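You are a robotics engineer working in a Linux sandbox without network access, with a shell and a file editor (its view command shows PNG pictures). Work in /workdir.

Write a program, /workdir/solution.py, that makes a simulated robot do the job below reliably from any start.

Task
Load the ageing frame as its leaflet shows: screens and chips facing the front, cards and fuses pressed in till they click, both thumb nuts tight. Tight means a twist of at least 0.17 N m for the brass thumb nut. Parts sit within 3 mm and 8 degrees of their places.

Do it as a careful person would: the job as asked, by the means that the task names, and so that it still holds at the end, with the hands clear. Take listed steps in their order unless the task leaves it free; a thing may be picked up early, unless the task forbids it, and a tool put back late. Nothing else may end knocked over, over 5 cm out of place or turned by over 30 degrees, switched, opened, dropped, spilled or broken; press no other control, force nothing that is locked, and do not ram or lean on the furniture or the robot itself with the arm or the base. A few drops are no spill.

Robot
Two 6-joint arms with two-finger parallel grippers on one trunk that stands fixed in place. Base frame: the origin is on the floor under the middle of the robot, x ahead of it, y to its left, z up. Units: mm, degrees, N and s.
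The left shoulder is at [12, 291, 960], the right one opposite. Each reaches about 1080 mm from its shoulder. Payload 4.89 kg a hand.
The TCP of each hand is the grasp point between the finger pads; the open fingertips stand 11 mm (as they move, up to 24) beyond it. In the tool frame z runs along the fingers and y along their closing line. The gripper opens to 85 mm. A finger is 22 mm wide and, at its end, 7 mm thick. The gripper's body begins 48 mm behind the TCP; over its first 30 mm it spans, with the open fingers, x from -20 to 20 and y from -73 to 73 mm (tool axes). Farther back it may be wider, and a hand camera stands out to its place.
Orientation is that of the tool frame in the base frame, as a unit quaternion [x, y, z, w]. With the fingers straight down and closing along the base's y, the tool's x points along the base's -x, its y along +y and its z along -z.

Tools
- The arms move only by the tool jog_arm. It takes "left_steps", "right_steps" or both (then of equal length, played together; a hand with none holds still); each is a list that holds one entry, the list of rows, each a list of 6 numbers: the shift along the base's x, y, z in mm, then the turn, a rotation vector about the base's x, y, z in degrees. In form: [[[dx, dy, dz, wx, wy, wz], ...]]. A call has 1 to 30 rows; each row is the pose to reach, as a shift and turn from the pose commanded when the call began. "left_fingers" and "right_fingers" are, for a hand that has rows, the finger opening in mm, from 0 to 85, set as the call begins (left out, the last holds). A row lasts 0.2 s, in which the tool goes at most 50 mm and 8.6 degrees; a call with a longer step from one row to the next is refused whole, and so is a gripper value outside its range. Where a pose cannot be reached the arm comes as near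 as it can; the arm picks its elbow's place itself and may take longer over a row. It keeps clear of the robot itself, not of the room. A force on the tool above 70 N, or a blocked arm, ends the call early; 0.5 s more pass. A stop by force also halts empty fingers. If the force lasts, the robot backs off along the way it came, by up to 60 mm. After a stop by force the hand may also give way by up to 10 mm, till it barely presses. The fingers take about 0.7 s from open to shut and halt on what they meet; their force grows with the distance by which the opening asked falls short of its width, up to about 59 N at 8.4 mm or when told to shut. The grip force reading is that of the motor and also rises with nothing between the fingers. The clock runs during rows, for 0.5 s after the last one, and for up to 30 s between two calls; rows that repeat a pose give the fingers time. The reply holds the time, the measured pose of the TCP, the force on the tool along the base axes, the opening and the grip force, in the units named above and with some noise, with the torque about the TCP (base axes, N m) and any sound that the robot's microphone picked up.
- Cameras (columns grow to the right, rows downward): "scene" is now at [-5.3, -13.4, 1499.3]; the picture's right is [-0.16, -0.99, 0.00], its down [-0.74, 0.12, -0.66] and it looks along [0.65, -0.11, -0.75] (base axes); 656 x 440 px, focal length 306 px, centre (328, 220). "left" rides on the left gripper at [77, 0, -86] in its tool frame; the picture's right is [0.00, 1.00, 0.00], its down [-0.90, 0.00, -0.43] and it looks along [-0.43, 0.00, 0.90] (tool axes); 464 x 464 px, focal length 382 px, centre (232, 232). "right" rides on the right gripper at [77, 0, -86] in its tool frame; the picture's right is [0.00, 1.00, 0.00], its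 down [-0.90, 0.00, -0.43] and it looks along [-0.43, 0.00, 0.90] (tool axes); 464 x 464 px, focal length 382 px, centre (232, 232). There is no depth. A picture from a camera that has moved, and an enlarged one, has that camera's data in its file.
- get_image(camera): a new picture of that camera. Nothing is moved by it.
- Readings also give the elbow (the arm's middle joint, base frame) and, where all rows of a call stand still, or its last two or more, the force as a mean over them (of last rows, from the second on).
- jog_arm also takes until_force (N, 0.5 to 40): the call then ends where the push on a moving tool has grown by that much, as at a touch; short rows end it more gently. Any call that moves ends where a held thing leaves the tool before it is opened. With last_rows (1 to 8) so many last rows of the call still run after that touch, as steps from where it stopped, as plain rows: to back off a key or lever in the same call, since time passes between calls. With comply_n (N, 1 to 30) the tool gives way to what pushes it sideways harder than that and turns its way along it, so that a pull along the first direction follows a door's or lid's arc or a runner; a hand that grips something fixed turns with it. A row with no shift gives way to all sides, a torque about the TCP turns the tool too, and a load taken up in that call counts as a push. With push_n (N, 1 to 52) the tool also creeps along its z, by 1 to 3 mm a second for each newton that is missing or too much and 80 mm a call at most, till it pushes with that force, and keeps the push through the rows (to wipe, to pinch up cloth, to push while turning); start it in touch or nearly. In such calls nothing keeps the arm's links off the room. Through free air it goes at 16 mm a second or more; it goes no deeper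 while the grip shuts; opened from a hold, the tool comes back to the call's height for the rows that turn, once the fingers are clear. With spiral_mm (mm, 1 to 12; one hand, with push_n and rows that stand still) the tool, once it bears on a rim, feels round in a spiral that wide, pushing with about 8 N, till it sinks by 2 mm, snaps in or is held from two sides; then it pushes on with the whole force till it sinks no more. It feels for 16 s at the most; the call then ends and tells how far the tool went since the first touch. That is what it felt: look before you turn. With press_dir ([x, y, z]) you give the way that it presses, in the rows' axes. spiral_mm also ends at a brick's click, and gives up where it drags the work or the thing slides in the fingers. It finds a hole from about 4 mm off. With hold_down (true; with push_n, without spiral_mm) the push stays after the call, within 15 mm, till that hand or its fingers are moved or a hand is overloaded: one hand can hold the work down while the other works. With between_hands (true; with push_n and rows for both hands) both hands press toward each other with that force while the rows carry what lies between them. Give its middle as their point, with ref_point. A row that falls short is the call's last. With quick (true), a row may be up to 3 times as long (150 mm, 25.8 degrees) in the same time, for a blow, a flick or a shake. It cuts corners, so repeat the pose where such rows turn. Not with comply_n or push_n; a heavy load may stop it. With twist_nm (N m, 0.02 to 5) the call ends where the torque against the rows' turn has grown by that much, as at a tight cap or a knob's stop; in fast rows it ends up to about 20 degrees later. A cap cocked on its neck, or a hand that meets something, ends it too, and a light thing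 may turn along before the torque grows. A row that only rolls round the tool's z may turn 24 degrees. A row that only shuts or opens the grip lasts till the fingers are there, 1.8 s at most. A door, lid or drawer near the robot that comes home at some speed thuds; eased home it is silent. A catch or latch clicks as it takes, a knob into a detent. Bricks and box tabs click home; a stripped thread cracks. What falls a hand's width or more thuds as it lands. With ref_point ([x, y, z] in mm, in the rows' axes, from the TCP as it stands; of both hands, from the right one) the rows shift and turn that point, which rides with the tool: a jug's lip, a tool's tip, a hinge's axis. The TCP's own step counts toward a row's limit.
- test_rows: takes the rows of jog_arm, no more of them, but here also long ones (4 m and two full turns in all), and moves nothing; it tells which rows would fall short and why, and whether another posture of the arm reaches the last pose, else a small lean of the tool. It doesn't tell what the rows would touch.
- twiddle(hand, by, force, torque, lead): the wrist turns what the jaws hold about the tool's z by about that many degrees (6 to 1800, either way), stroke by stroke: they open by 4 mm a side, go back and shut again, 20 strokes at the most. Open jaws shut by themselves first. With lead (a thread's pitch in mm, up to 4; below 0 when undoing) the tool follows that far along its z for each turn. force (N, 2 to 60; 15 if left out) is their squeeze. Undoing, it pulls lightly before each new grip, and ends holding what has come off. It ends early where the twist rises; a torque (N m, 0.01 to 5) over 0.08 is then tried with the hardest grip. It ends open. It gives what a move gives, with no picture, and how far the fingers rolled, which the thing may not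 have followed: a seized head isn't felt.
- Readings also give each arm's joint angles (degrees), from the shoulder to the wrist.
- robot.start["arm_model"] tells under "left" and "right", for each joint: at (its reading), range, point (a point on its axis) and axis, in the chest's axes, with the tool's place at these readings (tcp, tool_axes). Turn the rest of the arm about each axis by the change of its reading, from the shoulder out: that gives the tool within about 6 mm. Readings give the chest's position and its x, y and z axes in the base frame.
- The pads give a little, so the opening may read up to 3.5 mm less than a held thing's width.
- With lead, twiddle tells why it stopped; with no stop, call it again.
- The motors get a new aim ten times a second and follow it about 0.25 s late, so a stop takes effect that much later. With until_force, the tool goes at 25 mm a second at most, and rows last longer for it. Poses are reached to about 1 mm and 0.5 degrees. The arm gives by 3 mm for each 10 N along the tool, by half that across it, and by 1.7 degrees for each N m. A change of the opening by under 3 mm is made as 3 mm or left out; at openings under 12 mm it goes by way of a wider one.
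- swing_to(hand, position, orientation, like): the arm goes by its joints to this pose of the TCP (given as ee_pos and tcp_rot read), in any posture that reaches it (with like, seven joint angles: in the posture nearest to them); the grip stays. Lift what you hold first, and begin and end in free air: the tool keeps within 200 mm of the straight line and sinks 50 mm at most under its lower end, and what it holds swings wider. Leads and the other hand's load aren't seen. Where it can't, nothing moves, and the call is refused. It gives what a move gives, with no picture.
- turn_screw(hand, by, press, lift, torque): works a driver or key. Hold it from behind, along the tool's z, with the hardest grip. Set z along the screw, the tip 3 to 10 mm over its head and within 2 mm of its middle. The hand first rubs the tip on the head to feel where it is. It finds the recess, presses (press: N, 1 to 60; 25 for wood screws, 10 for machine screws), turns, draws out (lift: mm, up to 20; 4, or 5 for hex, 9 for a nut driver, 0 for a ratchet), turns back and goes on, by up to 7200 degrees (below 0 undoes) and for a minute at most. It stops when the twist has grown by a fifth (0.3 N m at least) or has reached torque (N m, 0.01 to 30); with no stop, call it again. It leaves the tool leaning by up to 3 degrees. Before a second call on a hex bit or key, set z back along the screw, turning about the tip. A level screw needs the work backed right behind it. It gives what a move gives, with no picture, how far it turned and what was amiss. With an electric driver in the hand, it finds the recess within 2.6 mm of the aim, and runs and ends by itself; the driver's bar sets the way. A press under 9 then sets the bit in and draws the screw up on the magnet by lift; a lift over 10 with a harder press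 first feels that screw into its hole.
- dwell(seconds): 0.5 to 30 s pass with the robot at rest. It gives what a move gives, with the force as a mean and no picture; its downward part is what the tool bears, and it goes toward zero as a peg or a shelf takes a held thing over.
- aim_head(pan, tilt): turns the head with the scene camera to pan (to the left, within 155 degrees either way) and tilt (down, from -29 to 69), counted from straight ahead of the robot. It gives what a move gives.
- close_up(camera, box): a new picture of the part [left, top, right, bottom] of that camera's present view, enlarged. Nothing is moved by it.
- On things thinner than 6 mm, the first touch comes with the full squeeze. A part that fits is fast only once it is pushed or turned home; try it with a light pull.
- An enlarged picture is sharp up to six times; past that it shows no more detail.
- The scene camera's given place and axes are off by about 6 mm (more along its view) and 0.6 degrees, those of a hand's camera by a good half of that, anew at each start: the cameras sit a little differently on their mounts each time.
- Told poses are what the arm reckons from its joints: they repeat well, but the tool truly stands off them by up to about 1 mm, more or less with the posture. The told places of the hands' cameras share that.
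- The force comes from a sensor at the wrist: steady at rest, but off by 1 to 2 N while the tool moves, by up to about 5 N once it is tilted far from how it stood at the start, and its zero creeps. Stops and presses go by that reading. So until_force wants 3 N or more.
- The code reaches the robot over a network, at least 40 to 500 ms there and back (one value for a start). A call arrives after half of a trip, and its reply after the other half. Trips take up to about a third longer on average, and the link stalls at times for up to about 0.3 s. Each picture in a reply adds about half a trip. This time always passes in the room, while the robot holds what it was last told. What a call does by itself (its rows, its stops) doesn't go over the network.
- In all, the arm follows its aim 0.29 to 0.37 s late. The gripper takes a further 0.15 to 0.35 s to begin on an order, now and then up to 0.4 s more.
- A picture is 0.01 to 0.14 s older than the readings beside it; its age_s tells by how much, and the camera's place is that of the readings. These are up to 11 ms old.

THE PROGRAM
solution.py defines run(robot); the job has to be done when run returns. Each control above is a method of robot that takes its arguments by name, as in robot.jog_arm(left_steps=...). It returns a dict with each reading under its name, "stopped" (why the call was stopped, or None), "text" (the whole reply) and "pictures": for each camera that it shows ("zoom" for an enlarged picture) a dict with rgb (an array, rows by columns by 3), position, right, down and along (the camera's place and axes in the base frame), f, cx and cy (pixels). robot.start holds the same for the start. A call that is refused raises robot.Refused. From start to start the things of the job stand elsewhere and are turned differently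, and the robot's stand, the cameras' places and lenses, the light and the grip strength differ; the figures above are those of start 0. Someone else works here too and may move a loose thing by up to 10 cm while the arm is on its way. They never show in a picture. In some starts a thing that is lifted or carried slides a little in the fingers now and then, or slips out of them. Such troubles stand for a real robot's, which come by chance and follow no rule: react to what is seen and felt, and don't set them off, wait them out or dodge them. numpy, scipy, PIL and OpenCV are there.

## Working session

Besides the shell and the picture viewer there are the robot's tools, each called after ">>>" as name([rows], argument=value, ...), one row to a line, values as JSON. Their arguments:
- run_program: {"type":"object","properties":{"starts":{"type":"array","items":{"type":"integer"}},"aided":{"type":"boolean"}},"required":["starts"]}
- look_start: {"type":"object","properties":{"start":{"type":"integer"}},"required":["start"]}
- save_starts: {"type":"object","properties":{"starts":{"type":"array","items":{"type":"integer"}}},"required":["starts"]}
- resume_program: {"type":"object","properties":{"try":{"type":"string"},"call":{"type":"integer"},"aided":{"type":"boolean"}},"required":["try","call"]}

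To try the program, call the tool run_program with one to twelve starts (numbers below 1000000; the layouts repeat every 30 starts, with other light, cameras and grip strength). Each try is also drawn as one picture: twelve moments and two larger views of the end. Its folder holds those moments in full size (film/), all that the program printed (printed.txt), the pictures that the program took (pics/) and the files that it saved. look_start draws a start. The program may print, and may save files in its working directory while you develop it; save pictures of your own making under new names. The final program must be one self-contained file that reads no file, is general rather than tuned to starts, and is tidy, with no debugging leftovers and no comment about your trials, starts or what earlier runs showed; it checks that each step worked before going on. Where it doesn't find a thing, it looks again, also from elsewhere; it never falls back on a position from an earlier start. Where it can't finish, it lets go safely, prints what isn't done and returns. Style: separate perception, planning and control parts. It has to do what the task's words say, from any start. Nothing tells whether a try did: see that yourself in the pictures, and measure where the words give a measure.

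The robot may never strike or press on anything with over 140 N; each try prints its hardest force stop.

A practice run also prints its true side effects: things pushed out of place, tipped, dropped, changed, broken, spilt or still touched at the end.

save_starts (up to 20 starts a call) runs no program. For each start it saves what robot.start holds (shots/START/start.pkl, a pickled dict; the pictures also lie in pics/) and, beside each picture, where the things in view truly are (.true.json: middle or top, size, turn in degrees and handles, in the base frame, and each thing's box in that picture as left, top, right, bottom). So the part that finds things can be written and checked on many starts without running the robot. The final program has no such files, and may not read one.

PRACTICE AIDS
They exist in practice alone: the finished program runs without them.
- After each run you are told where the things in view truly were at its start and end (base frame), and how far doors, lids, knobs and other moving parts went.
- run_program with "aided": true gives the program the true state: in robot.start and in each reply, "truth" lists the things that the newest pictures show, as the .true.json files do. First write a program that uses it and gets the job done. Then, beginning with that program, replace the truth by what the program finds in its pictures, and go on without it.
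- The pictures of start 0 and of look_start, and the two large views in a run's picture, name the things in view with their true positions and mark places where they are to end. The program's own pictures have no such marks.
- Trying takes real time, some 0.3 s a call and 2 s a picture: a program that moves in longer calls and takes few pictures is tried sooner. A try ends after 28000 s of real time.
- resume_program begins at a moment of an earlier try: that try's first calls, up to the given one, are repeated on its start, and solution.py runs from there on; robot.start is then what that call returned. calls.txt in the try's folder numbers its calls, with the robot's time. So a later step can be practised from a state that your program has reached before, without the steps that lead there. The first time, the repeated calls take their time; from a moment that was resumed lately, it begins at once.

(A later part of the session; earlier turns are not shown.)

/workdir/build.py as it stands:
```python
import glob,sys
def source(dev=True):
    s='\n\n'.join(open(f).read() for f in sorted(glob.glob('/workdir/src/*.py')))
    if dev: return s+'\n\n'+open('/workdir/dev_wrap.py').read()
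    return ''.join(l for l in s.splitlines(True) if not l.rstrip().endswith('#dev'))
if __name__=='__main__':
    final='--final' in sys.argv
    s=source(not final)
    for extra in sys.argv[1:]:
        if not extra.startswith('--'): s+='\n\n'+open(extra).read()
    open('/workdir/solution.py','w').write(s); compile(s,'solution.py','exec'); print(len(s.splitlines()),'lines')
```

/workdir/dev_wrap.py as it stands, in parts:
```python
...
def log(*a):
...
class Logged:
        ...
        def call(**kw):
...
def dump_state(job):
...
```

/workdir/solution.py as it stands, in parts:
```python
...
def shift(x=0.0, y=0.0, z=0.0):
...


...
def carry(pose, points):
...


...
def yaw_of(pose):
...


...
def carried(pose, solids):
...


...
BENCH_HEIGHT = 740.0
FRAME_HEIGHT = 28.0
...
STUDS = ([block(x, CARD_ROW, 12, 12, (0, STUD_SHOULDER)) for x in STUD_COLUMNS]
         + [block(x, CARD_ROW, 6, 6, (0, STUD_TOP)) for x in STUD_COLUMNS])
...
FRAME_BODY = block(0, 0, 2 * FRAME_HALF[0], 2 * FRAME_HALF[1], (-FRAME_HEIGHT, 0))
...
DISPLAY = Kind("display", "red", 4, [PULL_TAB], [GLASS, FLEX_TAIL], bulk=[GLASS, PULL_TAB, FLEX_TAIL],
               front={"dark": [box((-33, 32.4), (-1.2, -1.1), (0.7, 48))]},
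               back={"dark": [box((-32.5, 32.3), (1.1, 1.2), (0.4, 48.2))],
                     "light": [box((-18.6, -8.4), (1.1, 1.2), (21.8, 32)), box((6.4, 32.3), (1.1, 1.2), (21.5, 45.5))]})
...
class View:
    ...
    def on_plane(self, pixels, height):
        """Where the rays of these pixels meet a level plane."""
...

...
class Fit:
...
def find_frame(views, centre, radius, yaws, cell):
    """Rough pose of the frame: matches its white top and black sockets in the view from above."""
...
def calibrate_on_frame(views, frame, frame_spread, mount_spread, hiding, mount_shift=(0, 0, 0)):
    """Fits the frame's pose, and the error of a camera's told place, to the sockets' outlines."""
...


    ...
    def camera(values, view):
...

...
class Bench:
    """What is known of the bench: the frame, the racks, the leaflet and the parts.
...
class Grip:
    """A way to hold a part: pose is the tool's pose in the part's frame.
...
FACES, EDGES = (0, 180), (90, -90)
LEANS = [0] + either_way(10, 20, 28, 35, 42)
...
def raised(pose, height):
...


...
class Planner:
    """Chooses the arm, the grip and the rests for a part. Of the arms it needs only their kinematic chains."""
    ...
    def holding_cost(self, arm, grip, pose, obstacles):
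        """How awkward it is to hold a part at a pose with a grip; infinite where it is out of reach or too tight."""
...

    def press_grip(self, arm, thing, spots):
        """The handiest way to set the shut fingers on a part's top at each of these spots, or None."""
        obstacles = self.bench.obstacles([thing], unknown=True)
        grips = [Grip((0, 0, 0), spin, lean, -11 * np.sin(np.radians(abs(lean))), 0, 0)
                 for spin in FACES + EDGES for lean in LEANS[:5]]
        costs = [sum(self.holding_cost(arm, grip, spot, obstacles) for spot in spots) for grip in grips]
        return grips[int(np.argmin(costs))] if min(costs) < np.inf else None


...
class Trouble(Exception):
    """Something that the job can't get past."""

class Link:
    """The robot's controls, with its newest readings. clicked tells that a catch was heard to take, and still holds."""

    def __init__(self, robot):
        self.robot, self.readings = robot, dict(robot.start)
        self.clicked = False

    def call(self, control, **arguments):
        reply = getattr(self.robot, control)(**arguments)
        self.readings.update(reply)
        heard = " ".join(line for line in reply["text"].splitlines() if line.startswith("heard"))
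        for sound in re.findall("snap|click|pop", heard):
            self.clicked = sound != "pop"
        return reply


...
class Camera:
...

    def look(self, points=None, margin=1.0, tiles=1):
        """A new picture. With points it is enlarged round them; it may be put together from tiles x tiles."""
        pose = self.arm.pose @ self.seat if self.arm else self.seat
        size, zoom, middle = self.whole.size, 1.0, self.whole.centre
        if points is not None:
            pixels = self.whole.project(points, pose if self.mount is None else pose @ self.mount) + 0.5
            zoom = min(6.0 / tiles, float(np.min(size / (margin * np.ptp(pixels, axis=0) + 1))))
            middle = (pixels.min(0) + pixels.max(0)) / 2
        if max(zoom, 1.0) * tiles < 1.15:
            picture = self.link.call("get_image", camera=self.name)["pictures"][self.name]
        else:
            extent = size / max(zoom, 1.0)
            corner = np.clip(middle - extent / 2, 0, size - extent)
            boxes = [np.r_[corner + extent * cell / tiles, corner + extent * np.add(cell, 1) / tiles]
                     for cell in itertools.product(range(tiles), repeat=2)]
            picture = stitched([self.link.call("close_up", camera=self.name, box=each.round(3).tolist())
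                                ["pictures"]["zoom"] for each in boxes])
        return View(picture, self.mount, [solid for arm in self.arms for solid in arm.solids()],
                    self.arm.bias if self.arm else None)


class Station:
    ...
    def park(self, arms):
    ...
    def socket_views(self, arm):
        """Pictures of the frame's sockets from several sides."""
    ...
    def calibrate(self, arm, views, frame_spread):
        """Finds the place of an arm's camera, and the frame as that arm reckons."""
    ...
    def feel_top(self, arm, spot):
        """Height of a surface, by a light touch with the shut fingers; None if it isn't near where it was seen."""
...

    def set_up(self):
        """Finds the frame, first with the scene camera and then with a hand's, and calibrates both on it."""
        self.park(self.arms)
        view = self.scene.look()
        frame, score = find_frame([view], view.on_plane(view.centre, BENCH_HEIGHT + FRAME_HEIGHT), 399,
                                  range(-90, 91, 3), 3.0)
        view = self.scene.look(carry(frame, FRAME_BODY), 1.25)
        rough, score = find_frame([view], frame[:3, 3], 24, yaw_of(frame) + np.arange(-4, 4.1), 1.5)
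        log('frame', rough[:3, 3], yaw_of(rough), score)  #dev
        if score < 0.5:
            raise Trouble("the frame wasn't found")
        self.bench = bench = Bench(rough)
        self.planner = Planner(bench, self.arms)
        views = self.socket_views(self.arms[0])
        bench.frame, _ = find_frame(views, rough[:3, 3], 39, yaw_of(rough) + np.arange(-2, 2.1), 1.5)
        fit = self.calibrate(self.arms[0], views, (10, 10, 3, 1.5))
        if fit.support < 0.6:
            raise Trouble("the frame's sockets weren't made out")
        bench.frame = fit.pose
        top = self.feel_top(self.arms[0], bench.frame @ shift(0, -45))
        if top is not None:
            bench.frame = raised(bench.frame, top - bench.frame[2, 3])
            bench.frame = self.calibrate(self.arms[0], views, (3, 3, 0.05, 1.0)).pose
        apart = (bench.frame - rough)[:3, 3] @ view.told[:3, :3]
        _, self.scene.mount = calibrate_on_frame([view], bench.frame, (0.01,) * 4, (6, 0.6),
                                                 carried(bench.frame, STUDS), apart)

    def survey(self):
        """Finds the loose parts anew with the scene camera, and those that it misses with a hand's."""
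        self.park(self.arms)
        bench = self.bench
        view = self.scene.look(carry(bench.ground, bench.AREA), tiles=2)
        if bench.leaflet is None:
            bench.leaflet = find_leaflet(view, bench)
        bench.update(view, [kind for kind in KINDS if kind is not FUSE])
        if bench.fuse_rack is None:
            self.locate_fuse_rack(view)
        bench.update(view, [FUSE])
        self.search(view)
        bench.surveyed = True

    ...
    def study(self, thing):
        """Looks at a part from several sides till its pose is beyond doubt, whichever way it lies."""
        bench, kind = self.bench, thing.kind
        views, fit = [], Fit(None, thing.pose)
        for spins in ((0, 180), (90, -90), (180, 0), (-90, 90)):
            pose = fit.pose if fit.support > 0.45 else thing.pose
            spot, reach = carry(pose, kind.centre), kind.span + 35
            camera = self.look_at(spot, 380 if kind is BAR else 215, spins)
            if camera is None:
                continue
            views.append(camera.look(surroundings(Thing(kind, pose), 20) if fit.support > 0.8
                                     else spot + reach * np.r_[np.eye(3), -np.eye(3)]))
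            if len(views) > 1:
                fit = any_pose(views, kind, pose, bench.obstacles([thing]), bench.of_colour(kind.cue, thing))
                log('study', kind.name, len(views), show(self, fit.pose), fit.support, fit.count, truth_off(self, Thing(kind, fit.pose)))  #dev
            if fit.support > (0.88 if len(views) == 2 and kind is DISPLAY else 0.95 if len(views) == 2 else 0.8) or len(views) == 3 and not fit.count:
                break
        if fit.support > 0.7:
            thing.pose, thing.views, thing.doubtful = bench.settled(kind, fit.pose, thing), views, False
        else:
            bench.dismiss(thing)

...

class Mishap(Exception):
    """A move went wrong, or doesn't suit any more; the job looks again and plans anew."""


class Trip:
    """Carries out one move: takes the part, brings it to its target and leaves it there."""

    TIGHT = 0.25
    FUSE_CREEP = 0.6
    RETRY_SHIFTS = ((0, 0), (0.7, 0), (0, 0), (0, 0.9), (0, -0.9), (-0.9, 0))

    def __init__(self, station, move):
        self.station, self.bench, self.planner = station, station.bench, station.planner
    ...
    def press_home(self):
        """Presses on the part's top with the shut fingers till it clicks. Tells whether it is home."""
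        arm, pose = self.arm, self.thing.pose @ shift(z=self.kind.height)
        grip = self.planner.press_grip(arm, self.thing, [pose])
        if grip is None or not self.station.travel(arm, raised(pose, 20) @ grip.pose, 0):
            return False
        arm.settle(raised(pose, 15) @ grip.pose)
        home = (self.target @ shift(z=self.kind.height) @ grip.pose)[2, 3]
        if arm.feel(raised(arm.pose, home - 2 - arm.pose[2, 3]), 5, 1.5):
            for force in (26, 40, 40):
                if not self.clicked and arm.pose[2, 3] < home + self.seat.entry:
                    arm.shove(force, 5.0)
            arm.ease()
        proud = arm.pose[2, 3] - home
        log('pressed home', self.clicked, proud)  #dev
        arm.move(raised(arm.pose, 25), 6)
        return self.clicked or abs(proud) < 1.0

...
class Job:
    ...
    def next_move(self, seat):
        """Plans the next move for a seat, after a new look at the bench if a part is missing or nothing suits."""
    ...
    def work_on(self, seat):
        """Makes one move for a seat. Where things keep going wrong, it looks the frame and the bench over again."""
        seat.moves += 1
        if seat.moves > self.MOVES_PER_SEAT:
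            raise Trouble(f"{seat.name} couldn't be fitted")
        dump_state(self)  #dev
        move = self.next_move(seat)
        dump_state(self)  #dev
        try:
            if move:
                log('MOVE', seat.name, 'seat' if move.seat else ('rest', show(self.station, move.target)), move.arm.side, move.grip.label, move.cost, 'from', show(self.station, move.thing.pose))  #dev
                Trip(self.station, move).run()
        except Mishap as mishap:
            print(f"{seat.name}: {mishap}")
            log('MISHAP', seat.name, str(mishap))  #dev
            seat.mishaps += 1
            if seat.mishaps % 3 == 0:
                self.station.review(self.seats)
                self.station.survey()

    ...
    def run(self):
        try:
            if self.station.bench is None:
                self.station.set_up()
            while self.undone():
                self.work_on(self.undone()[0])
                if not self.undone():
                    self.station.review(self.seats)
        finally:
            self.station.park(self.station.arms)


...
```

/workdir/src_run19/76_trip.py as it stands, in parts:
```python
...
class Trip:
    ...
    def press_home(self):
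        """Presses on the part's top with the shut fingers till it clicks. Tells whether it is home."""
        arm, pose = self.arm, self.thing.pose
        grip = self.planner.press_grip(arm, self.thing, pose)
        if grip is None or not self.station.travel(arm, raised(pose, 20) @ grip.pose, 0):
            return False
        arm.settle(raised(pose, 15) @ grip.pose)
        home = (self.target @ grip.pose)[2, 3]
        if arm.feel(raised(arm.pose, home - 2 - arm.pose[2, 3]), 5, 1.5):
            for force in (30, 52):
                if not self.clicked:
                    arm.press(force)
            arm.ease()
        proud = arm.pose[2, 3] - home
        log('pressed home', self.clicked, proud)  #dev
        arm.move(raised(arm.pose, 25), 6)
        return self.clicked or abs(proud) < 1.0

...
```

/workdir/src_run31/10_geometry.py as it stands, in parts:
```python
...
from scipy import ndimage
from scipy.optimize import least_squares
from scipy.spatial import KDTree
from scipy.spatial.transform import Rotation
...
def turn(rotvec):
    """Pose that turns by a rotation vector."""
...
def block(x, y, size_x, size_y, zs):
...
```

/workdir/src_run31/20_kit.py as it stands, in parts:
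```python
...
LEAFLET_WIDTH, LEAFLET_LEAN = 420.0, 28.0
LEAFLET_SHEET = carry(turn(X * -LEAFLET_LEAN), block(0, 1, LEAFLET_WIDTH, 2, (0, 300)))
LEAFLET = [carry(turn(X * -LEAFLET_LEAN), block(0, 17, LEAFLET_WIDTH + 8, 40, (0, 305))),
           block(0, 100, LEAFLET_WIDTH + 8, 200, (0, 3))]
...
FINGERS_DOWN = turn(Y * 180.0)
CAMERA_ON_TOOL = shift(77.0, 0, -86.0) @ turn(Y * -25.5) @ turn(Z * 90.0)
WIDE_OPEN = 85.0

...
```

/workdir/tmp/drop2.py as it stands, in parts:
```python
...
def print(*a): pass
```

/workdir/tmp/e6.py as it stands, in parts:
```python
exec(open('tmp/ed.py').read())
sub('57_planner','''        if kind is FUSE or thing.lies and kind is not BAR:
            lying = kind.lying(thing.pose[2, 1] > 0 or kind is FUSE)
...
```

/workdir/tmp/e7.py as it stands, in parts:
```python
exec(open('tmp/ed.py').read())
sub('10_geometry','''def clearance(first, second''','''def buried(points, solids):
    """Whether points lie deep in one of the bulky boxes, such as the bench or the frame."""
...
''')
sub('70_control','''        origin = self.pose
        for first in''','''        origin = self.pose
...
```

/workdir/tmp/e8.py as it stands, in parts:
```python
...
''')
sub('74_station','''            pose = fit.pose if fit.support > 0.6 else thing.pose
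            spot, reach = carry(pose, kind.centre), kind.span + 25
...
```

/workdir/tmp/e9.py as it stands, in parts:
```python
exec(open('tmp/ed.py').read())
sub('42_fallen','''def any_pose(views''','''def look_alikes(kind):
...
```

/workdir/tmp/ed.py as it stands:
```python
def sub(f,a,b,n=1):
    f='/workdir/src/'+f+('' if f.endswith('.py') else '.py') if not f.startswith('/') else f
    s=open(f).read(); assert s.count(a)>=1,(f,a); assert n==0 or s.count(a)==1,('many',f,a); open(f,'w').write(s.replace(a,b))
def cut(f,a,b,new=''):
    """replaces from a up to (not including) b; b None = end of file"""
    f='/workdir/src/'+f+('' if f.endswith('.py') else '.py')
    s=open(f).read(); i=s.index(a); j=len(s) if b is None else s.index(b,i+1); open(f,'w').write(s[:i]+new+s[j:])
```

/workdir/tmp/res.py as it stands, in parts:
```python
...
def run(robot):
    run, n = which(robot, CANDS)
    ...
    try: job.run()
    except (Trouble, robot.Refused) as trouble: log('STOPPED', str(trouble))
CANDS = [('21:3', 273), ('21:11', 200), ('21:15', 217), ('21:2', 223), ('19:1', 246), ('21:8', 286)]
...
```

```bash
cd /workdir && cat tmp/res.py | head -30; sed -n 1,200p dev_wrap.py | grep -n "def \|class " ; python3 - <<'E'
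exec(open('tmp/ed.py').read())
# the frame is looked for again, from elsewhere
cut('74_station','    def set_up(self):','    def survey(self):','''    def set_up(self):
        """Finds the frame. Where that fails, the head turns to look again."""
        pan, tilt = self.link.readings["head pan, tilt"]
        for aside in (0, 10, -25, 35, -60):
            self.park(self.arms)
            if aside:
                self.scene.aim(pan + aside, tilt)
            if self.locate_frame():
                return
        raise Trouble("the frame wasn't found")

    def locate_frame(self):
        """Finds the frame, first with the scene camera and then with a hand's, and calibrates both on it."""
        arm, view = self.arms[0], self.scene.look()
        frame, _ = find_frame([view], view.on_plane(view.centre, BENCH_HEIGHT + FRAME_HEIGHT), 399, range(-90, 91, 3), 3.0)
        view = self.scene.look(carry(frame, FRAME_BODY), 1.25)
        rough, score = find_frame([view], frame[:3, 3], 24, yaw_of(frame) + np.arange(-4, 4.1), 1.5)
        log('frame', rough[:3, 3], yaw_of(rough), score)  #dev
        if score < 0.5:
            return False
        self.bench = bench = Bench(rough)
        self.planner = Planner(bench, self.arms)
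        self.cameras[arm].mount = None
        views = self.socket_views(arm)
        if len(views) < 2:
            return False
        bench.frame, _ = find_frame(views, rough[:3, 3], 39, yaw_of(rough) + np.arange(-2, 2.1), 1.5)
        fit = self.calibrate(arm, views, (10, 10, 3, 1.5))
        if fit.support < 0.6:
            return False
        bench.frame = fit.pose
        top = self.feel_top(arm, bench.frame @ shift(0, -45))
        if top is not None:
            bench.frame = raised(bench.frame, top - bench.frame[2, 3])
            bench.frame = self.calibrate(arm, views, (3, 3, 0.05, 1.0)).pose
        apart = (bench.frame - rough)[:3, 3] @ view.told[:3, :3]
        _, self.scene.mount = calibrate_on_frame([view], bench.frame, (0.01,) * 4, (6, 0.6),
                                                 carried(bench.frame, STUDS), apart)
        return True

''')
sub('70_control','''    def look(self, points=None''','''    def aim(self, pan, tilt):
        """Turns the head, which bears the scene camera."""
        self.link.call("aim_head", pan=pan, tilt=tilt)
        self.seat = self.look().told

    def look(self, points=None''')
# a refused call is a mishap
cut('76_trip','class Mishap','class Trip','')
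sub('70_control','''class Link:''','''class Mishap(Exception):
    """A move went wrong, or doesn't suit any more; the job looks again and plans anew."""


class Link:''')
sub('70_control','''        reply = getattr(self.robot, control)(**arguments)
''','''        try:
            reply = getattr(self.robot, control)(**arguments)
        except self.robot.Refused as refusal:
            raise Mishap(f"a call was refused ({refusal})") from refusal
''')
sub('80_job','''        dump_state(self)  #dev
        move = self.next_move(seat)
        dump_state(self)  #dev
        try:
''','''        try:
            dump_state(self)  #dev
            move = self.next_move(seat)
            dump_state(self)  #dev
''')
sub('80_job','except (Trouble, robot.Refused) as trouble','except (Trouble, Mishap) as trouble')
sub('80_job','''            if self.station.bench is None:
                self.station.set_up()
''','''            self.station.set_up()
''')
# press_grip
cut('57_planner','    def press_grip(',None,'''    def press_grip(self, arm, thing, top):
        """The handiest way to set the shut fingers on a part's top, or None."""
        obstacles = self.bench.obstacles([thing], unknown=True)
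        grips = [Grip((0, 0, 0), spin, lean, -11 * np.sin(np.radians(abs(lean))), 0, 0)
                 for spin in FACES + EDGES for lean in LEANS[:5]]
        costs = [self.holding_cost(arm, grip, top, obstacles) for grip in grips]
        return grips[int(np.argmin(costs))] if min(costs) < np.inf else None
''')
sub('76_trip','press_grip(arm, self.thing, [pose])','press_grip(arm, self.thing, pose)')
sub('74_station','''            if fit.support > (0.88 if len(views) == 2 and kind is DISPLAY else 0.95 if len(views) == 2 else 0.8) or len(views) == 3 and not fit.count:
                break
''','''            enough = 0.8 if len(views) > 2 else 0.88 if kind is DISPLAY else 0.95
            nothing_there = len(views) == 3 and not fit.count
            if fit.support > enough or nothing_there:
                break
''')
E
python3 build.py --final && python3 - <<'E'
import ast,re,collections
s=open('/workdir/solution.py').read(); t=ast.parse(s)
words=collections.Counter(re.findall(r'[A-Za-z_]\w*',re.sub(r'""".*?"""','',s,flags=re.S)))
names=set()
for n in ast.walk(t):
    if isinstance(n,(ast.FunctionDef,ast.ClassDef)): names.add(n.name)
    if isinstance(n,ast.Name) and isinstance(n.ctx,ast.Store): names.add(n.id)
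    if isinstance(n,ast.Attribute) and isinstance(n.ctx,ast.Store): names.add(n.attr)
    if isinstance(n,ast.alias): names.add(n.asname or n.name)
print('once:',[n for n in names if words[n]<2])
for f in ast.walk(t):
    if isinstance(f,ast.FunctionDef):
        st={n.id for n in ast.walk(f) if isinstance(n,ast.Name) and isinstance(n.ctx,ast.Store)}|{a.arg for a in f.args.args}
        ld={n.id for n in ast.walk(f) if isinstance(n,ast.Name) and isinstance(n.ctx,ast.Load)}
        u=st-ld-{'_','self'}
        if u: print(f.name,u)
print('long:',[(i+1,len(l)) for i,l in enumerate(s.splitlines()) if len(l)>120])
print(re.findall(r'.*(?:log\(|#dev|dump_state|truth).*',s))
E
```

```text
def which(robot, cands):
    import glob
    best = []
    for run, n in cands:
        r, _, s = run.partition(':')
        with open(glob.glob(f'/workdir/runs/{int(r):03d}_start{s}')[0] + '/replies.pkl', 'rb') as f:
            acc = {}
            while True:
                k, _, _, rep = pickle.load(f); acc.update(rep)
                if k == n: break
        key = lambda r: np.array(r['right_ee_pos'] if 'right_ee_pos' in robot.start else list(r['pictures'].values())[0]['position'])
        best.append((length(key(acc) - key(robot.start)), run, n))
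    assert min(best)[0] < 2, (best, list(robot.start))
    return min(best)[1:]
def run(robot):
    run, n = which(robot, CANDS)
    job = resumed(robot, run, n)
    b = job.station.bench
    b.fuse_rack = b.ground @ shift(200, -88)
    for t in b.loose(FUSE): t.studied = False
    job.seats = job.seats[:UPTO]
    job.ROUNDS = 1
    try: job.run()
    except (Trouble, robot.Refused) as trouble: log('STOPPED', str(trouble))
CANDS = [('21:3', 273), ('21:11', 200), ('21:15', 217), ('21:2', 223), ('19:1', 246), ('21:8', 286)]
UPTO = 9
4:def _fmt(a):
9:def log(*a):
13:def _bare(r):
16:def show(station, p):
19:def truth_near(station, thing):
22:def truth_off(station, thing):
27:class Logged:
28:    def __init__(self, robot, first=0):
32:    def __getattr__(self, name):
33:        def call(**kw):
47:def dump_state(job):
55:def states_of(run):
62:def load_state(job, run, n):
73:def resumed(robot, run, n):
2488 lines
once: ['least_squares', 'CAMERA_ON_TOOL', 'LEAFLET_SHEET']
long: [(254, 131), (275, 121), (506, 123), (780, 121), (866, 122), (896, 121), (912, 126), (927, 125), (931, 121), (950, 123), (964, 124), (997, 127), (1041, 122), (1123, 124), (1163, 124), (1226, 124), (1368, 131), (1379, 128), (1403, 123), (1415, 124), (1420, 126), (1424, 121), (1450, 127), (1671, 132), (1673, 123), (1685, 128), (1982, 123), (2050, 127), (2108, 125), (2252, 122), (2308, 130)]
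['        return np.log(rgb.mean(2) + 10) * (1 if name == "light" else -1)', '    steps = np.log(ndimage.maximum_filter1d(np.abs(np.median(levels[4:] - levels[:-4], axis=1)), 3) / 0.06 + 0.33)']
```

```bash
cd /workdir && sed -n 113,250p src/40_finding.py | grep -v '#dev$'; sed -n 282,310p src/40_finding.py | grep -v '#dev$'
```

```text
def match_part(view, kind, evidence, anchor, stances, bench):
    """Best place for a part round a pixel. evidence is 1 on its colour, -1 off it and 0 where hidden."""
    best_score, best_pose = -1.0, None
    for stance in stances:
        rise = carry(stance, kind.middle)[2]
        spot = view.on_plane(anchor, bench.height + rise)
        if not stands_in_holder(kind, stance):
            spot = view.on_plane(anchor, bench.support(spot) + rise)
        pose = shift(*(spot - carry(stance, kind.middle))) @ stance
        outlines = [view.hull(solid)[1] for solid in carried(pose, kind.coloured)]
        low, high = np.concatenate(outlines).min(0), np.concatenate(outlines).max(0)
        coarse = max(1, int(length(high - low) / 70))
        border = max(2, int(2.5 * view.scale_at(spot) / coarse))
        corner = np.floor(low / coarse).astype(int) - border
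        body = np.zeros(np.ceil(high / coarse).astype(int)[::-1] + border + 1 - corner[::-1], np.uint8)
        for k, outline in enumerate(outlines):
            cv2.fillConvexPoly(body, np.round(((outline + 0.5) / coarse - 0.5 - corner) * 16).astype(np.int32), 1,
                               shift=4)
            if k < len(kind.badge):
                badge = body.copy()
        ring = cv2.dilate(body, np.ones((2 * border + 1,) * 2, np.uint8)) - body
        template = (badge / max(badge.sum(), 1) - 0.4 * ring / max(ring.sum(), 1)).astype(np.float32)
        slack = int(0.6 * max(body.shape))
        to_window = np.array([[1 / coarse, 0, 0.5 / coarse - 0.5 - corner[0] + slack],
                              [0, 1 / coarse, 0.5 / coarse - 0.5 - corner[1] + slack]])
        window = cv2.warpAffine(evidence, to_window, (body.shape[1] + 2 * slack, body.shape[0] + 2 * slack))
        _, score, _, peak = cv2.minMaxLoc(cv2.matchTemplate(window, template, cv2.TM_CCORR))
        if score / 1.4 > best_score:
            found = view.on_plane(anchor + (np.array(peak) - slack) * coarse, spot[2])
            best_score, best_pose = score / 1.4, shift(*(found - spot)) @ pose
    return best_pose, best_score


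def strange_patches(view, kind, bench):
    """The patches of a kind's colour that no known part explains, largest first; and the evidence for matching them."""
    known = view.silhouette(bench.of_colour(kind.cue))
    hidden = view.blind_spots(bench.height) | ndimage.binary_dilation(known, iterations=2)
    colour = (view.cue(kind.cue) > 0.5) & ~hidden
    labels = ndimage.label(colour)[0]
    patches = [np.argwhere(labels[window] == k + 1)[:, ::-1] + (window[1].start, window[0].start)
               for k, window in enumerate(ndimage.find_objects(labels))]
    return sorted(patches, key=len, reverse=True)[:40], np.where(hidden, 0, np.where(colour, 1, -1)).astype(np.float32)


def anchor_of(view, kind, bench, pixels):
    """The middle pixel of a patch that may be a part on the bench, and its rough place; None for both if it can't be."""
    if len(pixels) >= 10:
        anchor = pixels[np.argmin(np.linalg.norm(pixels - pixels.mean(0), axis=1))].astype(float)
        spot = view.on_plane(anchor, bench.height + kind.middle[2])
        face = np.prod(np.sort(np.ptp(np.concatenate(kind.badge), axis=0))[1:])
        if 0.15 * face < len(pixels) / view.scale_at(spot) ** 2 < 16 * face and bench.is_work_area(view, spot):
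            return anchor, spot
    return None, None


def find_parts(view, kind, bench):
    """Rough poses, with their scores, of the parts of one kind that a picture shows at rest besides the known ones."""
    patches, evidence = strange_patches(view, kind, bench)
    found = []
    for pixels in patches:
        for _ in range(kind.count):
            anchor, spot = anchor_of(view, kind, bench, pixels[evidence[pixels[:, 1], pixels[:, 0]] > 0])
            if anchor is None:
                break
            pose, score = match_part(view, kind, evidence, anchor, bench.stances(kind, spot), bench)
            if score < 0.5:
                break
            found.append((pose, score))
            evidence[ndimage.binary_dilation(view.silhouette(carried(pose, kind.coloured)), np.ones((3, 3)))] = 0
    return found


def traces(view, kind, bench):
    """Rough places of what may be parts of one kind in any attitude, besides the known ones."""
    anchors = [anchor_of(view, kind, bench, pixels)[0] for pixels in strange_patches(view, kind, bench)[0]]
    return [view.on_plane(anchor, bench.support(view.on_plane(anchor, bench.height + FRAME_HEIGHT)) + 12)
            for anchor in anchors if anchor is not None]


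def colour_shown(view, kind, pose, hiding):
    """What share of a part is in sight, and on what share of that its colour shows."""
    points = carry(pose, kind.spots)
    seen = view.sees(points, hiding)
    if kind is DISPLAY and abs(carry(inverse(pose), view.eye)[1]) < 0.12 * length(view.eye - points[0]):
        seen[:] = False
    shown = sample(view.cue(kind.cue), view.project(points[seen])) > 0.4
    return float(seen.mean()), float(shown.sum() / max(len(shown), 1))


def refine_part(views, kind, pose, pivot, spread, hiding=(), reaches=(5, 3, 2, 1, 1), **options):
    """Fits a part's exact pose. spread is the doubt about its shift and turn along the pivot's axes."""
    in_pivot = inverse(pivot) @ pose
    return fit_outline(views, kind.model, lambda values: pivot @ nudge(values) @ in_pivot, spread, reaches,
                       list(hiding) + (carried(pose, kind.plain) if kind in (CRADLE, FUSE) else []), **options)


def brightness(view, points):
    seen = view.sees(points)
    return float(np.median(sample(view.cue("light"), view.project(points[seen])))) if seen.any() else np.nan


def facing(view, kind, pose, hiding):
    """How well a picture shows what tells a part from its twin: a cradle's post, a card's chip, a fuse's blades."""
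    hiding = hiding + carried(pose, kind.bulk[:1])
    if kind is CRADLE:
        return -brightness(view, carry(pose, filling(kind.plain[0])))
    if kind in CARDS:
        eye, points = carry(inverse(pose), view.eye), carry(pose, filling(CARD_CHIP))
        bare = np.where(sample(view.cue(kind.cue), view.project(points)) > 0.3, 0.5, -0.5) * view.sees(points, hiding)
        return bare.mean() * np.clip(4 * eye[1] / length(eye), -1, 1) ** 3
    if kind is BAR:
        return pose[2, 2]
    if kind is NUT:
        collar = carry(pose, cylinder(0, 0, 4, [2], 8))
        shown = np.mean((sample(view.cue(kind.cue), view.project(collar)) - 0.5) * view.sees(collar))
        return pose[2, 2] + shown - 3 * (clearance([carry(pose, block(0, 0, 8, 8, (0, 4)))], hiding[:-1], 1.0) < -2)
    across, sides = np.arange(-10, 10.1, 0.25), np.unique(np.array(FUSE_BLADES)[..., 0])
    points = carry(pose, box(across, [0], (1.5, 2.5, 3.5, 4.5)))
    if view.sees(points, hiding).mean() < 0.5:
        return 0.0
    levels = sample(view.cue("light"), view.project(points)).reshape(len(across), -1)
    steps = np.log(ndimage.maximum_filter1d(np.abs(np.median(levels[4:] - levels[:-4], axis=1)), 3) / 0.06 + 0.33)
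    blades = carry(pose, np.concatenate([filling(blade) for blade in FUSE_BLADES]))
    on_body = np.mean((sample(view.cue(kind.cue), view.project(blades)) > 0.9) & view.sees(blades, hiding))
    return max(np.interp(sides + aside, across[2:-2], steps).mean() for aside in np.arange(-2, 2.1, 0.25)) - 4 * on_body


def told_from_twin(views, kind, rough, spread, hiding):
    """Fits a part near a rough pose, either way round."""
    pivot = placed(carry(rough, kind.middle), yaw_of(rough))
    first, second = (refine_part(views, kind, pose, pivot, spread, hiding) for pose in (rough, rough @ kind.twin))
    lead = np.nansum([facing(view, kind, second.pose, hiding) - facing(view, kind, first.pose, hiding) for view in views])
    return second if lead + second.support - first.support > 0 else first


def resting_pose(views, kind, rough, hiding):
    if slid.merit > taken.merit + 4:
        best = slid
    for view in views:
        view.pose = camera(best.values, view)
    return best


def seated_pose(view, kind, place, hiding):
    """Pose of a part that should sit at a place: just there, unless it shows to be off."""
    there, off = (refine_part([view], kind, place, place @ shift(*kind.middle), spread, hiding, reaches, per_edge=12)
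                  for spread, reaches in (((0.7, 0.7, 0.6, 1, 1, 0.6), (1.5, 1, 1)), ((3, 2, 3, 2, 4, 1.5), (5, 3, 2, 1, 1))))
    return off if off.merit > there.merit + 2 else there


def sits_at(place, pose):
    """Whether a part's pose is within the job's tolerance of its place."""
    off = step_between(place, pose)
    return length(off[:3]) < 3.0 and length(off[3:]) < 7.0


def frame_as_seen(view, frame, hiding):
    """The frame's pose by the sockets in one picture, which cancels that camera's errors."""
    pivot = placed(view.on_plane(view.size / 2, frame[2, 3]), yaw_of(frame))
    in_pivot = inverse(pivot) @ frame
    return fit_outline([view], lambda eye: {"dark": SOCKETS},
                       lambda values: pivot @ placed((*values[:2], 0), values[2]) @ in_pivot, (1, 1, 0.2), (2, 1, 1), hiding)
```

```bash
cd /workdir && python3 - <<'E'
exec(open('tmp/ed.py').read())
sub('10_geometry','from scipy.optimize import least_squares\n','')
sub('20_kit','CAMERA_ON_TOOL = shift(77.0, 0, -86.0) @ turn(Y * -25.5) @ turn(Z * 90.0)\n','')
sub('20_kit','LEAFLET_SHEET = carry(turn(X * -LEAFLET_LEAN), block(0, 1, LEAFLET_WIDTH, 2, (0, 300)))\n','')
E
grep -ln "CAMERA_ON_TOOL\|LEAFLET_SHEET\|least_squares" *.py tmp/*.py src/*.py | head; for f in src/*.py; do awk -v f=$(basename $f .py) 'length($0)>120 && $0 !~ /#dev$/ {print f":"NR": "$0}' $f; done
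```

```text
m4.py
solution.py
20_kit:58:         self.skins = {cue: skin(self.coloured, 50), "dark": skin(self.plain[:1], 80)} if front else {cue: skin(self.coloured, 110)}
20_kit:79:     board = [block(0, 0, width, 1.8, (7, 34.5))] + [block(side * (width / 2 - 1), 0, 2, 1.8, (0, 8)) for side in (-1, 1)]
30_outline:144:     """Points on the joint outline of convex solids, the outline's normal at each in the picture, and its edge's number."""
40_finding:159:     """The middle pixel of a patch that may be a part on the bench, and its rough place; None for both if it can't be."""
40_finding:245:     lead = np.nansum([facing(view, kind, second.pose, hiding) - facing(view, kind, first.pose, hiding) for view in views])
40_finding:276:         return refine_part(views, kind, pose, pivot, np.r_[spread, 0.4, 0.1, 0.45, 0.45], hiding, reaches, camera=camera,
40_finding:294:                   for spread, reaches in (((0.7, 0.7, 0.6, 1, 1, 0.6), (1.5, 1, 1)), ((3, 2, 3, 2, 4, 1.5), (5, 3, 2, 1, 1))))
40_finding:309:                        lambda values: pivot @ placed((*values[:2], 0), values[2]) @ in_pivot, (1, 1, 0.2), (2, 1, 1), hiding)
42_fallen:2:     """Rates many poses of a part at once, by how much of its colour in some pictures they cover, and how little else."""
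42_fallen:21:         return cv2.resize(image.astype(np.float32), None, fx=1 / self.CELL, fy=1 / self.CELL, interpolation=cv2.INTER_AREA)
42_fallen:35:         scores = sum(self.lookup(k, self.kind.cue, carry(inverse(view.pose), points).reshape(31, -1, 3), self.kind.size / 5)
42_fallen:68:     places = overlap.centre(40.0) - np.einsum("nij,nj->ni", attitudes, points) + chance.normal(0, kind.size / 12, points.shape)
42_fallen:113:             best = bettered(best, [best.pose @ shift(*kind.centre) @ jolt @ shift(*-kind.centre) for jolt in jolts], -0.1)
45_bench:79:         solids = carried(self.ground, self.ROOM) + carried(self.frame, [FRAME_BODY] + SOCKETS + STUDS + PEGS) + self.racks()
45_bench:119:         """A part's pose, set square on what bears it if it nearly rests so and has room for that; else just not sunk in."""
45_bench:183:                 found.append(Thing(kind, self.settled(kind, fit.pose) if fit.support > 0.3 else rough, score + fit.support))
52_grips:57:     return [Grip(point, spin, lean, bite, width, play, cost, sideways=sideways) for spin in spins for lean in range(-165, 181, 15)]
52_grips:68:             + flat_grips((0, 0, 22), 44, 0.5, SLANTS[4:], 3.5, 5.0, True) + all_round((0, 0, 22), EDGES, 7, 44, 3.5, 4.0, True))
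52_grips:92:     FUSE: [Grip((0, 0, 13), spin, lean, 1.5, 5, 4, 2.0) for spin in FACES for lean in either_way(45, 65, 90, 135) + [180]],
52_grips:104:               + all_round((14, 0, 24.25), EDGES, 6, 48.5, 3.5, 2.0, True) + all_round((8, 0, 30), FACES, 4, 2.3, 5.5, 1.0)),
52_grips:109:     """How the pads would close on a part, given as a point for each mm, from the middle of the fingertips in the tool's axes.
52_grips:113:     held, rims, passed = (points[(abs(points[:, 0]) < 11 - inset) & (points[:, 2] < -inset)] for inset in (1.8, 0, -1.5))
52_grips:139:     body = np.concatenate([box(*(np.linspace(low, high, int(high - low) + 2) for low, high in zip(solid.min(0), solid.max(0))))
57_planner:130:                 options.append((cost + 12 * (1 - abs(pose[2, 2 if kind in (BAR, NUT) else 1])) + length(tip) / 25, arm, grip, pose))
57_planner:132:             lowest = np.concatenate(carried(pose, kind.bulk + carried(grip.pose, finger_solids(grip.opening))))[:, 2].min()
57_planner:144:         return (thing.kind is not FUSE and self.relayed_move(thing, seat, improvised)) or self.makeshift_move(thing, improvised)
74_station:85:         frame, _ = find_frame([view], view.on_plane(view.centre, BENCH_HEIGHT + FRAME_HEIGHT), 399, range(-90, 91, 3), 3.0)
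74_station:155:             spots = sorted(spots + [np.r_[bench.last_loss[:2], bench.height]], key=lambda spot: length(spot - bench.last_loss))
74_station:218:             thing.doubtful = together.support < 0.75 * fit.support or length(carry(fit.pose, kind.middle) - thing.middle) > 3
76_trip:112:         """Measures how the part sits in the fingers, or finds that this isn't sure any more. Gives the hand's picture."""
76_trip:173:             if self.approach(shift(*inward @ aside) @ self.target, self.seat.entry, True) and drive(self.target, self.seat.entry):
```

```bash
cd /workdir && cat src/42_fallen.py | grep -v '#dev$'; cat src/50_kinematics.py src/55_routes.py
```

```text
class Overlap:
    """Rates many poses of a part at once, by how much of its colour in some pictures they cover, and how little else."""

    CELL = 3

    def __init__(self, views, kind, spot, hiding, known):
        self.kind, self.spot, self.views, self.hiding = kind, spot, views, hiding
        self.evidence, self.depths = [], []
        for view in views:
            taken = view.silhouette(known)
            masks = {kind.cue: np.where(taken, -0.3, np.clip(4 * view.cue(kind.cue) - 1.6, -1, 1))}
            if kind is DISPLAY:
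                dark = view.cue("dark")
                masks["dark"] = 0.1 * np.clip((dark - np.percentile(dark, 93) + 0.35) / 0.15, -1, 1)
            self.evidence.append({cue: self.shrunk(mask) for cue, mask in masks.items()})
            rows, columns = (np.indices(self.shrunk(taken).shape) + 0.5) * self.CELL - 0.5
            rays = view.rays(np.column_stack([columns.ravel(), rows.ravel()]))
            self.depths.append(first_hits(view.eye, rays, view.blind + hiding).reshape(rows.shape).astype(np.float32))

    def shrunk(self, image):
        return cv2.resize(image.astype(np.float32), None, fx=1 / self.CELL, fy=1 / self.CELL, interpolation=cv2.INTER_AREA)

    def lookup(self, number, cue, local, blur):
        """The evidence at points that are given in a view's own frame; a little below 0 where they are hidden."""
        view = self.views[number]
        pixels = ((view.centre + view.f * local[..., :2] / local[..., 2:]) / self.CELL - 0.5).astype(np.float32)
        image = cv2.GaussianBlur(self.evidence[number][cue], (0, 0), blur * view.scale_at(self.spot) / self.CELL)
        hidden = local[..., 2] > cv2.remap(self.depths[number], pixels, None, cv2.INTER_NEAREST) + 1.5
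        return np.where(hidden, -0.1 * image.max(), cv2.remap(image, pixels, None, cv2.INTER_LINEAR))

    def centre(self, radius):
        """The point round the spot where the pictures agree best on the part's colour."""
        steps = np.linspace(-radius, radius, 31)
        points = self.spot + box(steps, steps, steps)
        scores = sum(self.lookup(k, self.kind.cue, carry(inverse(view.pose), points).reshape(31, -1, 3), self.kind.size / 5)
                     for k, view in enumerate(self.views)).ravel()
        return points[np.argmax(scores - 0.01 * np.linalg.norm(points - self.spot, axis=1))]

    def scores(self, attitudes, places, blur):
        """The rating for each attitude, with the middle of the part's colour at each place."""
        total = 0.0
        for cue, (points, areas) in self.kind.skins.items():
            points, areas = (points - self.kind.centre).astype(np.float32), areas.astype(np.float32)
            sunk = buried(points @ attitudes.transpose(0, 2, 1) + places[:, None], self.hiding)
            for number, view in enumerate(self.views):
                turned = (attitudes.transpose(0, 2, 1) @ view.pose[:3, :3]).astype(np.float32)
                local = points @ turned + carry(inverse(view.pose), places)[:, None]
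                shown = -np.sum(areas @ turned * local, 2) / np.linalg.norm(local, axis=2)
                evidence = np.where(sunk, -self.evidence[number][cue].max(), self.lookup(number, cue, local, blur))
                total = total + np.sum(np.maximum(shown, 0) * evidence, 1)
        return total


def unlike(attitudes, scores, count, angle):
    """Indices of the best attitudes that lie at least an angle apart."""
    scores, chosen = scores.copy(), []
    while len(chosen) < count and scores.max() > -np.inf:
        chosen.append(int(scores.argmax()))
        scores[np.einsum("nij,ij->n", attitudes, attitudes[chosen[-1]]) > 1 + 2 * np.cos(np.radians(angle))] = -np.inf
    return chosen


def likely_poses(overlap):
    """Rough poses, in any attitude, that rate well; the likeliest first."""
    kind, chance = overlap.kind, np.random.default_rng(0)
    attitudes = Rotation.random(14000, chance).as_matrix()
    points = chance.choice(kind.skins[kind.cue][0] - kind.centre, len(attitudes)) * chance.random((len(attitudes), 1))
    places = overlap.centre(40.0) - np.einsum("nij,nj->ni", attitudes, points) + chance.normal(0, kind.size / 12, points.shape)
    scores = overlap.scores(attitudes, places, kind.size / 12)
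    for count, doubt in zip(np.repeat((60, 25, 12), 5), np.geomspace(1.0, 0.08, 15)):
        kept = unlike(attitudes, scores, count, 20.0 * doubt + 5)
        steps = chance.normal(0, doubt, (len(kept), 50, 6)) * (np.arange(50) > 0)[:, None]
        turns = Rotation.from_rotvec(steps[..., 3:].reshape(-1, 3) * 9, degrees=True).as_matrix()
        attitudes = turns @ np.repeat(attitudes[kept], 50, axis=0)
        places = (places[kept, None] + steps[..., :3] * kind.size / 10).reshape(-1, 3)
        scores = overlap.scores(attitudes, places, max(doubt * kind.size / 16, 0.4))
    return [shift(*places[k]) @ turn(rotvec_of(attitudes[k])) @ shift(*-kind.centre)
            for k in unlike(attitudes, scores, 6, 15.0)]


def look_alikes(kind):
    """Turns in a part's own frame after which its outline is much the same."""
    if kind in CARDS:
        return [shift(z=z) @ turn(Y * angle) @ shift(z=-22) for angle in (90, 180, 270) for z in (18, 23, 28)]
    return [shift(*kind.middle) @ turn(X * angle) @ shift(*-kind.middle) for angle in (45, 90, 135)] * (kind is BAR)


def any_pose(views, kind, guess, hiding, known):
    """Exact pose of a part that lies near a guess in any attitude. known holds other solids of its colour."""
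    spread, chance = (3, 3, 3, 8, 8, 8), np.random.default_rng(len(views))

    def is_plausible(pose, least_shown):
        in_sight, shown = np.transpose([colour_shown(view, kind, pose, hiding) for view in views])
        is_known = any(length(carry(pose, kind.badge[0].mean(0)) - solid.mean(0)) < 6 for solid in known)
        is_sunk = buried(carry(pose, np.concatenate([filling(solid) for solid in kind.bulk])), hiding).mean() > 0.1
        return in_sight @ shown > least_shown + 0.4 * in_sight.sum() and not is_known and not is_sunk

    def bettered(best, poses, least_shown):
        fits = [refine_part(views, kind, pose, placed(carry(pose, kind.centre)), spread, hiding, (4, 3, 2, 1, 1))
                for pose in poses]
        fits = [best] * bool(best.count) + [fit for fit in fits if is_plausible(fit.pose, least_shown)]
        return max(fits, key=lambda fit: fit.merit, default=best)

    best = bettered(Fit(None, guess), [guess], -0.1)
    if best.support < 0.88 or best.count < 50:
        best = bettered(best, likely_poses(Overlap(views, kind, carry(guess, kind.centre), hiding, known)), 0.2)
    if 0 < best.support < 0.95:
        best = bettered(best, [best.pose @ each for each in look_alikes(kind)], 0.2)
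    for _ in range(2):
        if 0.3 < best.support < 0.8:
            jolts = [nudge(values) for values in chance.normal(0, (2, 2, 2, 5, 5, 5), (7, 6))]
            best = bettered(best, [best.pose @ shift(*kind.centre) @ jolt @ shift(*-kind.centre) for jolt in jolts], -0.1)
    return best if kind.twin is None or not best.count else told_from_twin(views, kind, best.pose, spread, hiding)
# ======================================================================================================
# Planning
# ======================================================================================================

class Chain:
    """An arm's kinematics, from the model that the robot gives at its start."""

    ELBOW_RESERVE, END_RESERVE = 9.0, 7.0

    def __init__(self, start, side):
        model = start["arm_model"][side]
        chest = np.eye(4)
        chest[:3, :3], chest[:3, 3] = np.array(start["chest axes"]).T, start["chest position"]
        self.used = [k for k, (low, high) in enumerate(model["range"]) if high > low]
        self.home = np.array(model["at"])[self.used]
        self.limits = np.array(model["range"])[self.used]
        self.points = carry(chest, np.array(model["point"])[self.used])
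        self.axes = np.array(model["axis"])[self.used] @ chest[:3, :3].T
        self.axes /= np.linalg.norm(self.axes, axis=1, keepdims=True)
        self.crosses = [np.cross(np.eye(3), axis) for axis in self.axes]
        tool = shift(*model["tcp"])
        tool[:3, :3] = Rotation.from_matrix(np.array(model["tool_axes"]).T).as_matrix()
        self.tool = chest @ tool

    def forward(self, joints):
        """The tool's pose, and each joint's point and axis."""
        pose, link, points, axes = np.eye(4), np.eye(4), [], []
        for point, axis, cross, angle in zip(self.points, self.axes, self.crosses, np.radians(joints - self.home)):
            points.append(pose[:3, :3] @ point + pose[:3, 3])
            axes.append(pose[:3, :3] @ axis)
            link[:3, :3] = np.eye(3) + np.sin(angle) * cross + (1 - np.cos(angle)) * cross @ cross
            link[:3, 3] = point - link[:3, :3] @ point
            pose = pose @ link
        return pose @ self.tool, np.array(points), np.array(axes)

    def solids(self, joints):
        """Boxes round the arm's links from the shoulder to the wrist."""
        _, points, axes = self.forward(joints)
        elbow = points[2] + axes[2] * ((points[1] - points[2]) @ axes[2])
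        return [strut(points[1], elbow, 62), strut(points[2], points[3], 48),
                strut(points[3], points[4], 48), strut(points[4], points[5], 46)]

    def bearing(self, point):
        return float(np.degrees(np.arctan2(*(point - self.points[0])[1::-1])))

    def solve(self, target, relaxed=False):
        """Joint angles for a pose in the arm's usual posture, or None if it isn't comfortably in reach."""
        reserve = 0.3 if relaxed else 1.0
        wrist = carry(target, (0, 0, -242))
        if length(wrist - self.points[0]) > 960:
            return None
        joints = self.home.copy()
        joints[0] += self.axes[0, 2] * (self.bearing(wrist) - self.bearing(self.tool[:3, 3]))
        relative = inverse(self.forward(joints)[0]) @ target
        roll = np.degrees(np.arctan2(relative[1, 0] - relative[0, 1], relative[0, 0] + relative[1, 1]))
        joints[5] += roll * np.sign(self.axes[5] @ self.tool[:3, 2])
        for _ in range(30):
            pose, points, axes = self.forward(joints)
            miss = step_between(pose, target) * (1, 1, 1, 4, 4, 4)
            if length(miss) < 0.3:
                joints[5] = wrapped(joints[5])
                room = np.minimum(joints - self.limits[:, 0], self.limits[:, 1] - joints)
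                usual = room[2] > reserve * self.ELBOW_RESERVE and abs(joints[4] - 90) < 80 - 10 * reserve
                return joints if usual and room.min() > reserve * self.END_RESERVE else None
            slopes = np.hstack([np.radians(np.cross(axes, pose[:3, 3] - points)), 4 * axes]).T
            change = np.linalg.solve(slopes.T @ slopes + 0.003 * np.eye(6), slopes.T @ miss)
            joints += change * min(1.0, 25 / np.abs(change).max())
            joints[2] = max(joints[2], 3.0)
        return None
def paced(poses, stride, swing=8.0):
    """Rows along the straight stretches between poses, none longer than the stride or the swing."""
    steps = [step_between(start, end) for start, end in zip(poses, poses[1:])]
    ends = np.cumsum([0.0] + [max(length(step[:3]) / stride, length(step[3:]) / swing, 1e-6) for step in steps])
    rows = []
    for mark in np.linspace(0, ends[-1], int(np.ceil(ends[-1])) + 1)[1:]:
        k = min(int(np.searchsorted(ends, mark)), len(steps)) - 1
        rows.append(stepped(poses[k], steps[k] * (mark - ends[k]) / (ends[k + 1] - ends[k])))
    return rows


def raised(pose, height):
    return shift(z=height) @ pose


def find_route(chain, start, end, carrying, obstacles, floor, margin=15.0):
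    """The way up, across and down from start to end, as low as the tool's boxes stay clear, or None.

    A long way keeps them above the floor if it can, since something may have been moved onto it.
    """
    def lifted(pose, level):
        rise = max(level - pose[2, 3], 0.0)
        inward = (chain.points[0] - pose[:3, 3]) * (1, 1, 0)
        for share in (0.0, 0.4, 1.0):
            via = shift(*(Z * rise + share * rise * inward / length(inward))) @ pose
            joints = chain.solve(via, relaxed=True)
            if joints is not None:
                return via, joints
        return None, None

    tightest = min(margin / 2, *(clearance(carried(pose, carrying), obstacles) - 1.0 for pose in (start, end)))
    levels = min(start[2, 3], end[2, 3]) + np.r_[0:121:12, 145, 180, 230, 300]
    if length((end - start)[:2, 3]) > 70:
        least = floor + max(pose[2, 3] - np.concatenate(carried(pose, carrying))[:, 2].min() for pose in (start, end))
        levels = np.r_[max(least, levels[0]), levels[levels > max(least, levels[0])], levels[levels < least][::-1]]
    for needed, level in itertools.product((margin, tightest), levels):
        (up, first), (over, last) = lifted(start, level), lifted(end, level)
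        if up is None or over is None:
            continue
        count = int(max(length(up[:3, 3] - over[:3, 3]) / 15, np.abs(last - first).max() / 6)) + 1
        joints = np.linspace(first, last, count + 1)
        across = [up] + [chain.forward(each)[0] for each in joints[1:-1]] + [over]
        if all(clearance(carried(pose, carrying) + chain.solids(each), obstacles) >= needed
               for pose, each in zip(across, joints)):
            return [start, up], across, [over, end]
    return None
```

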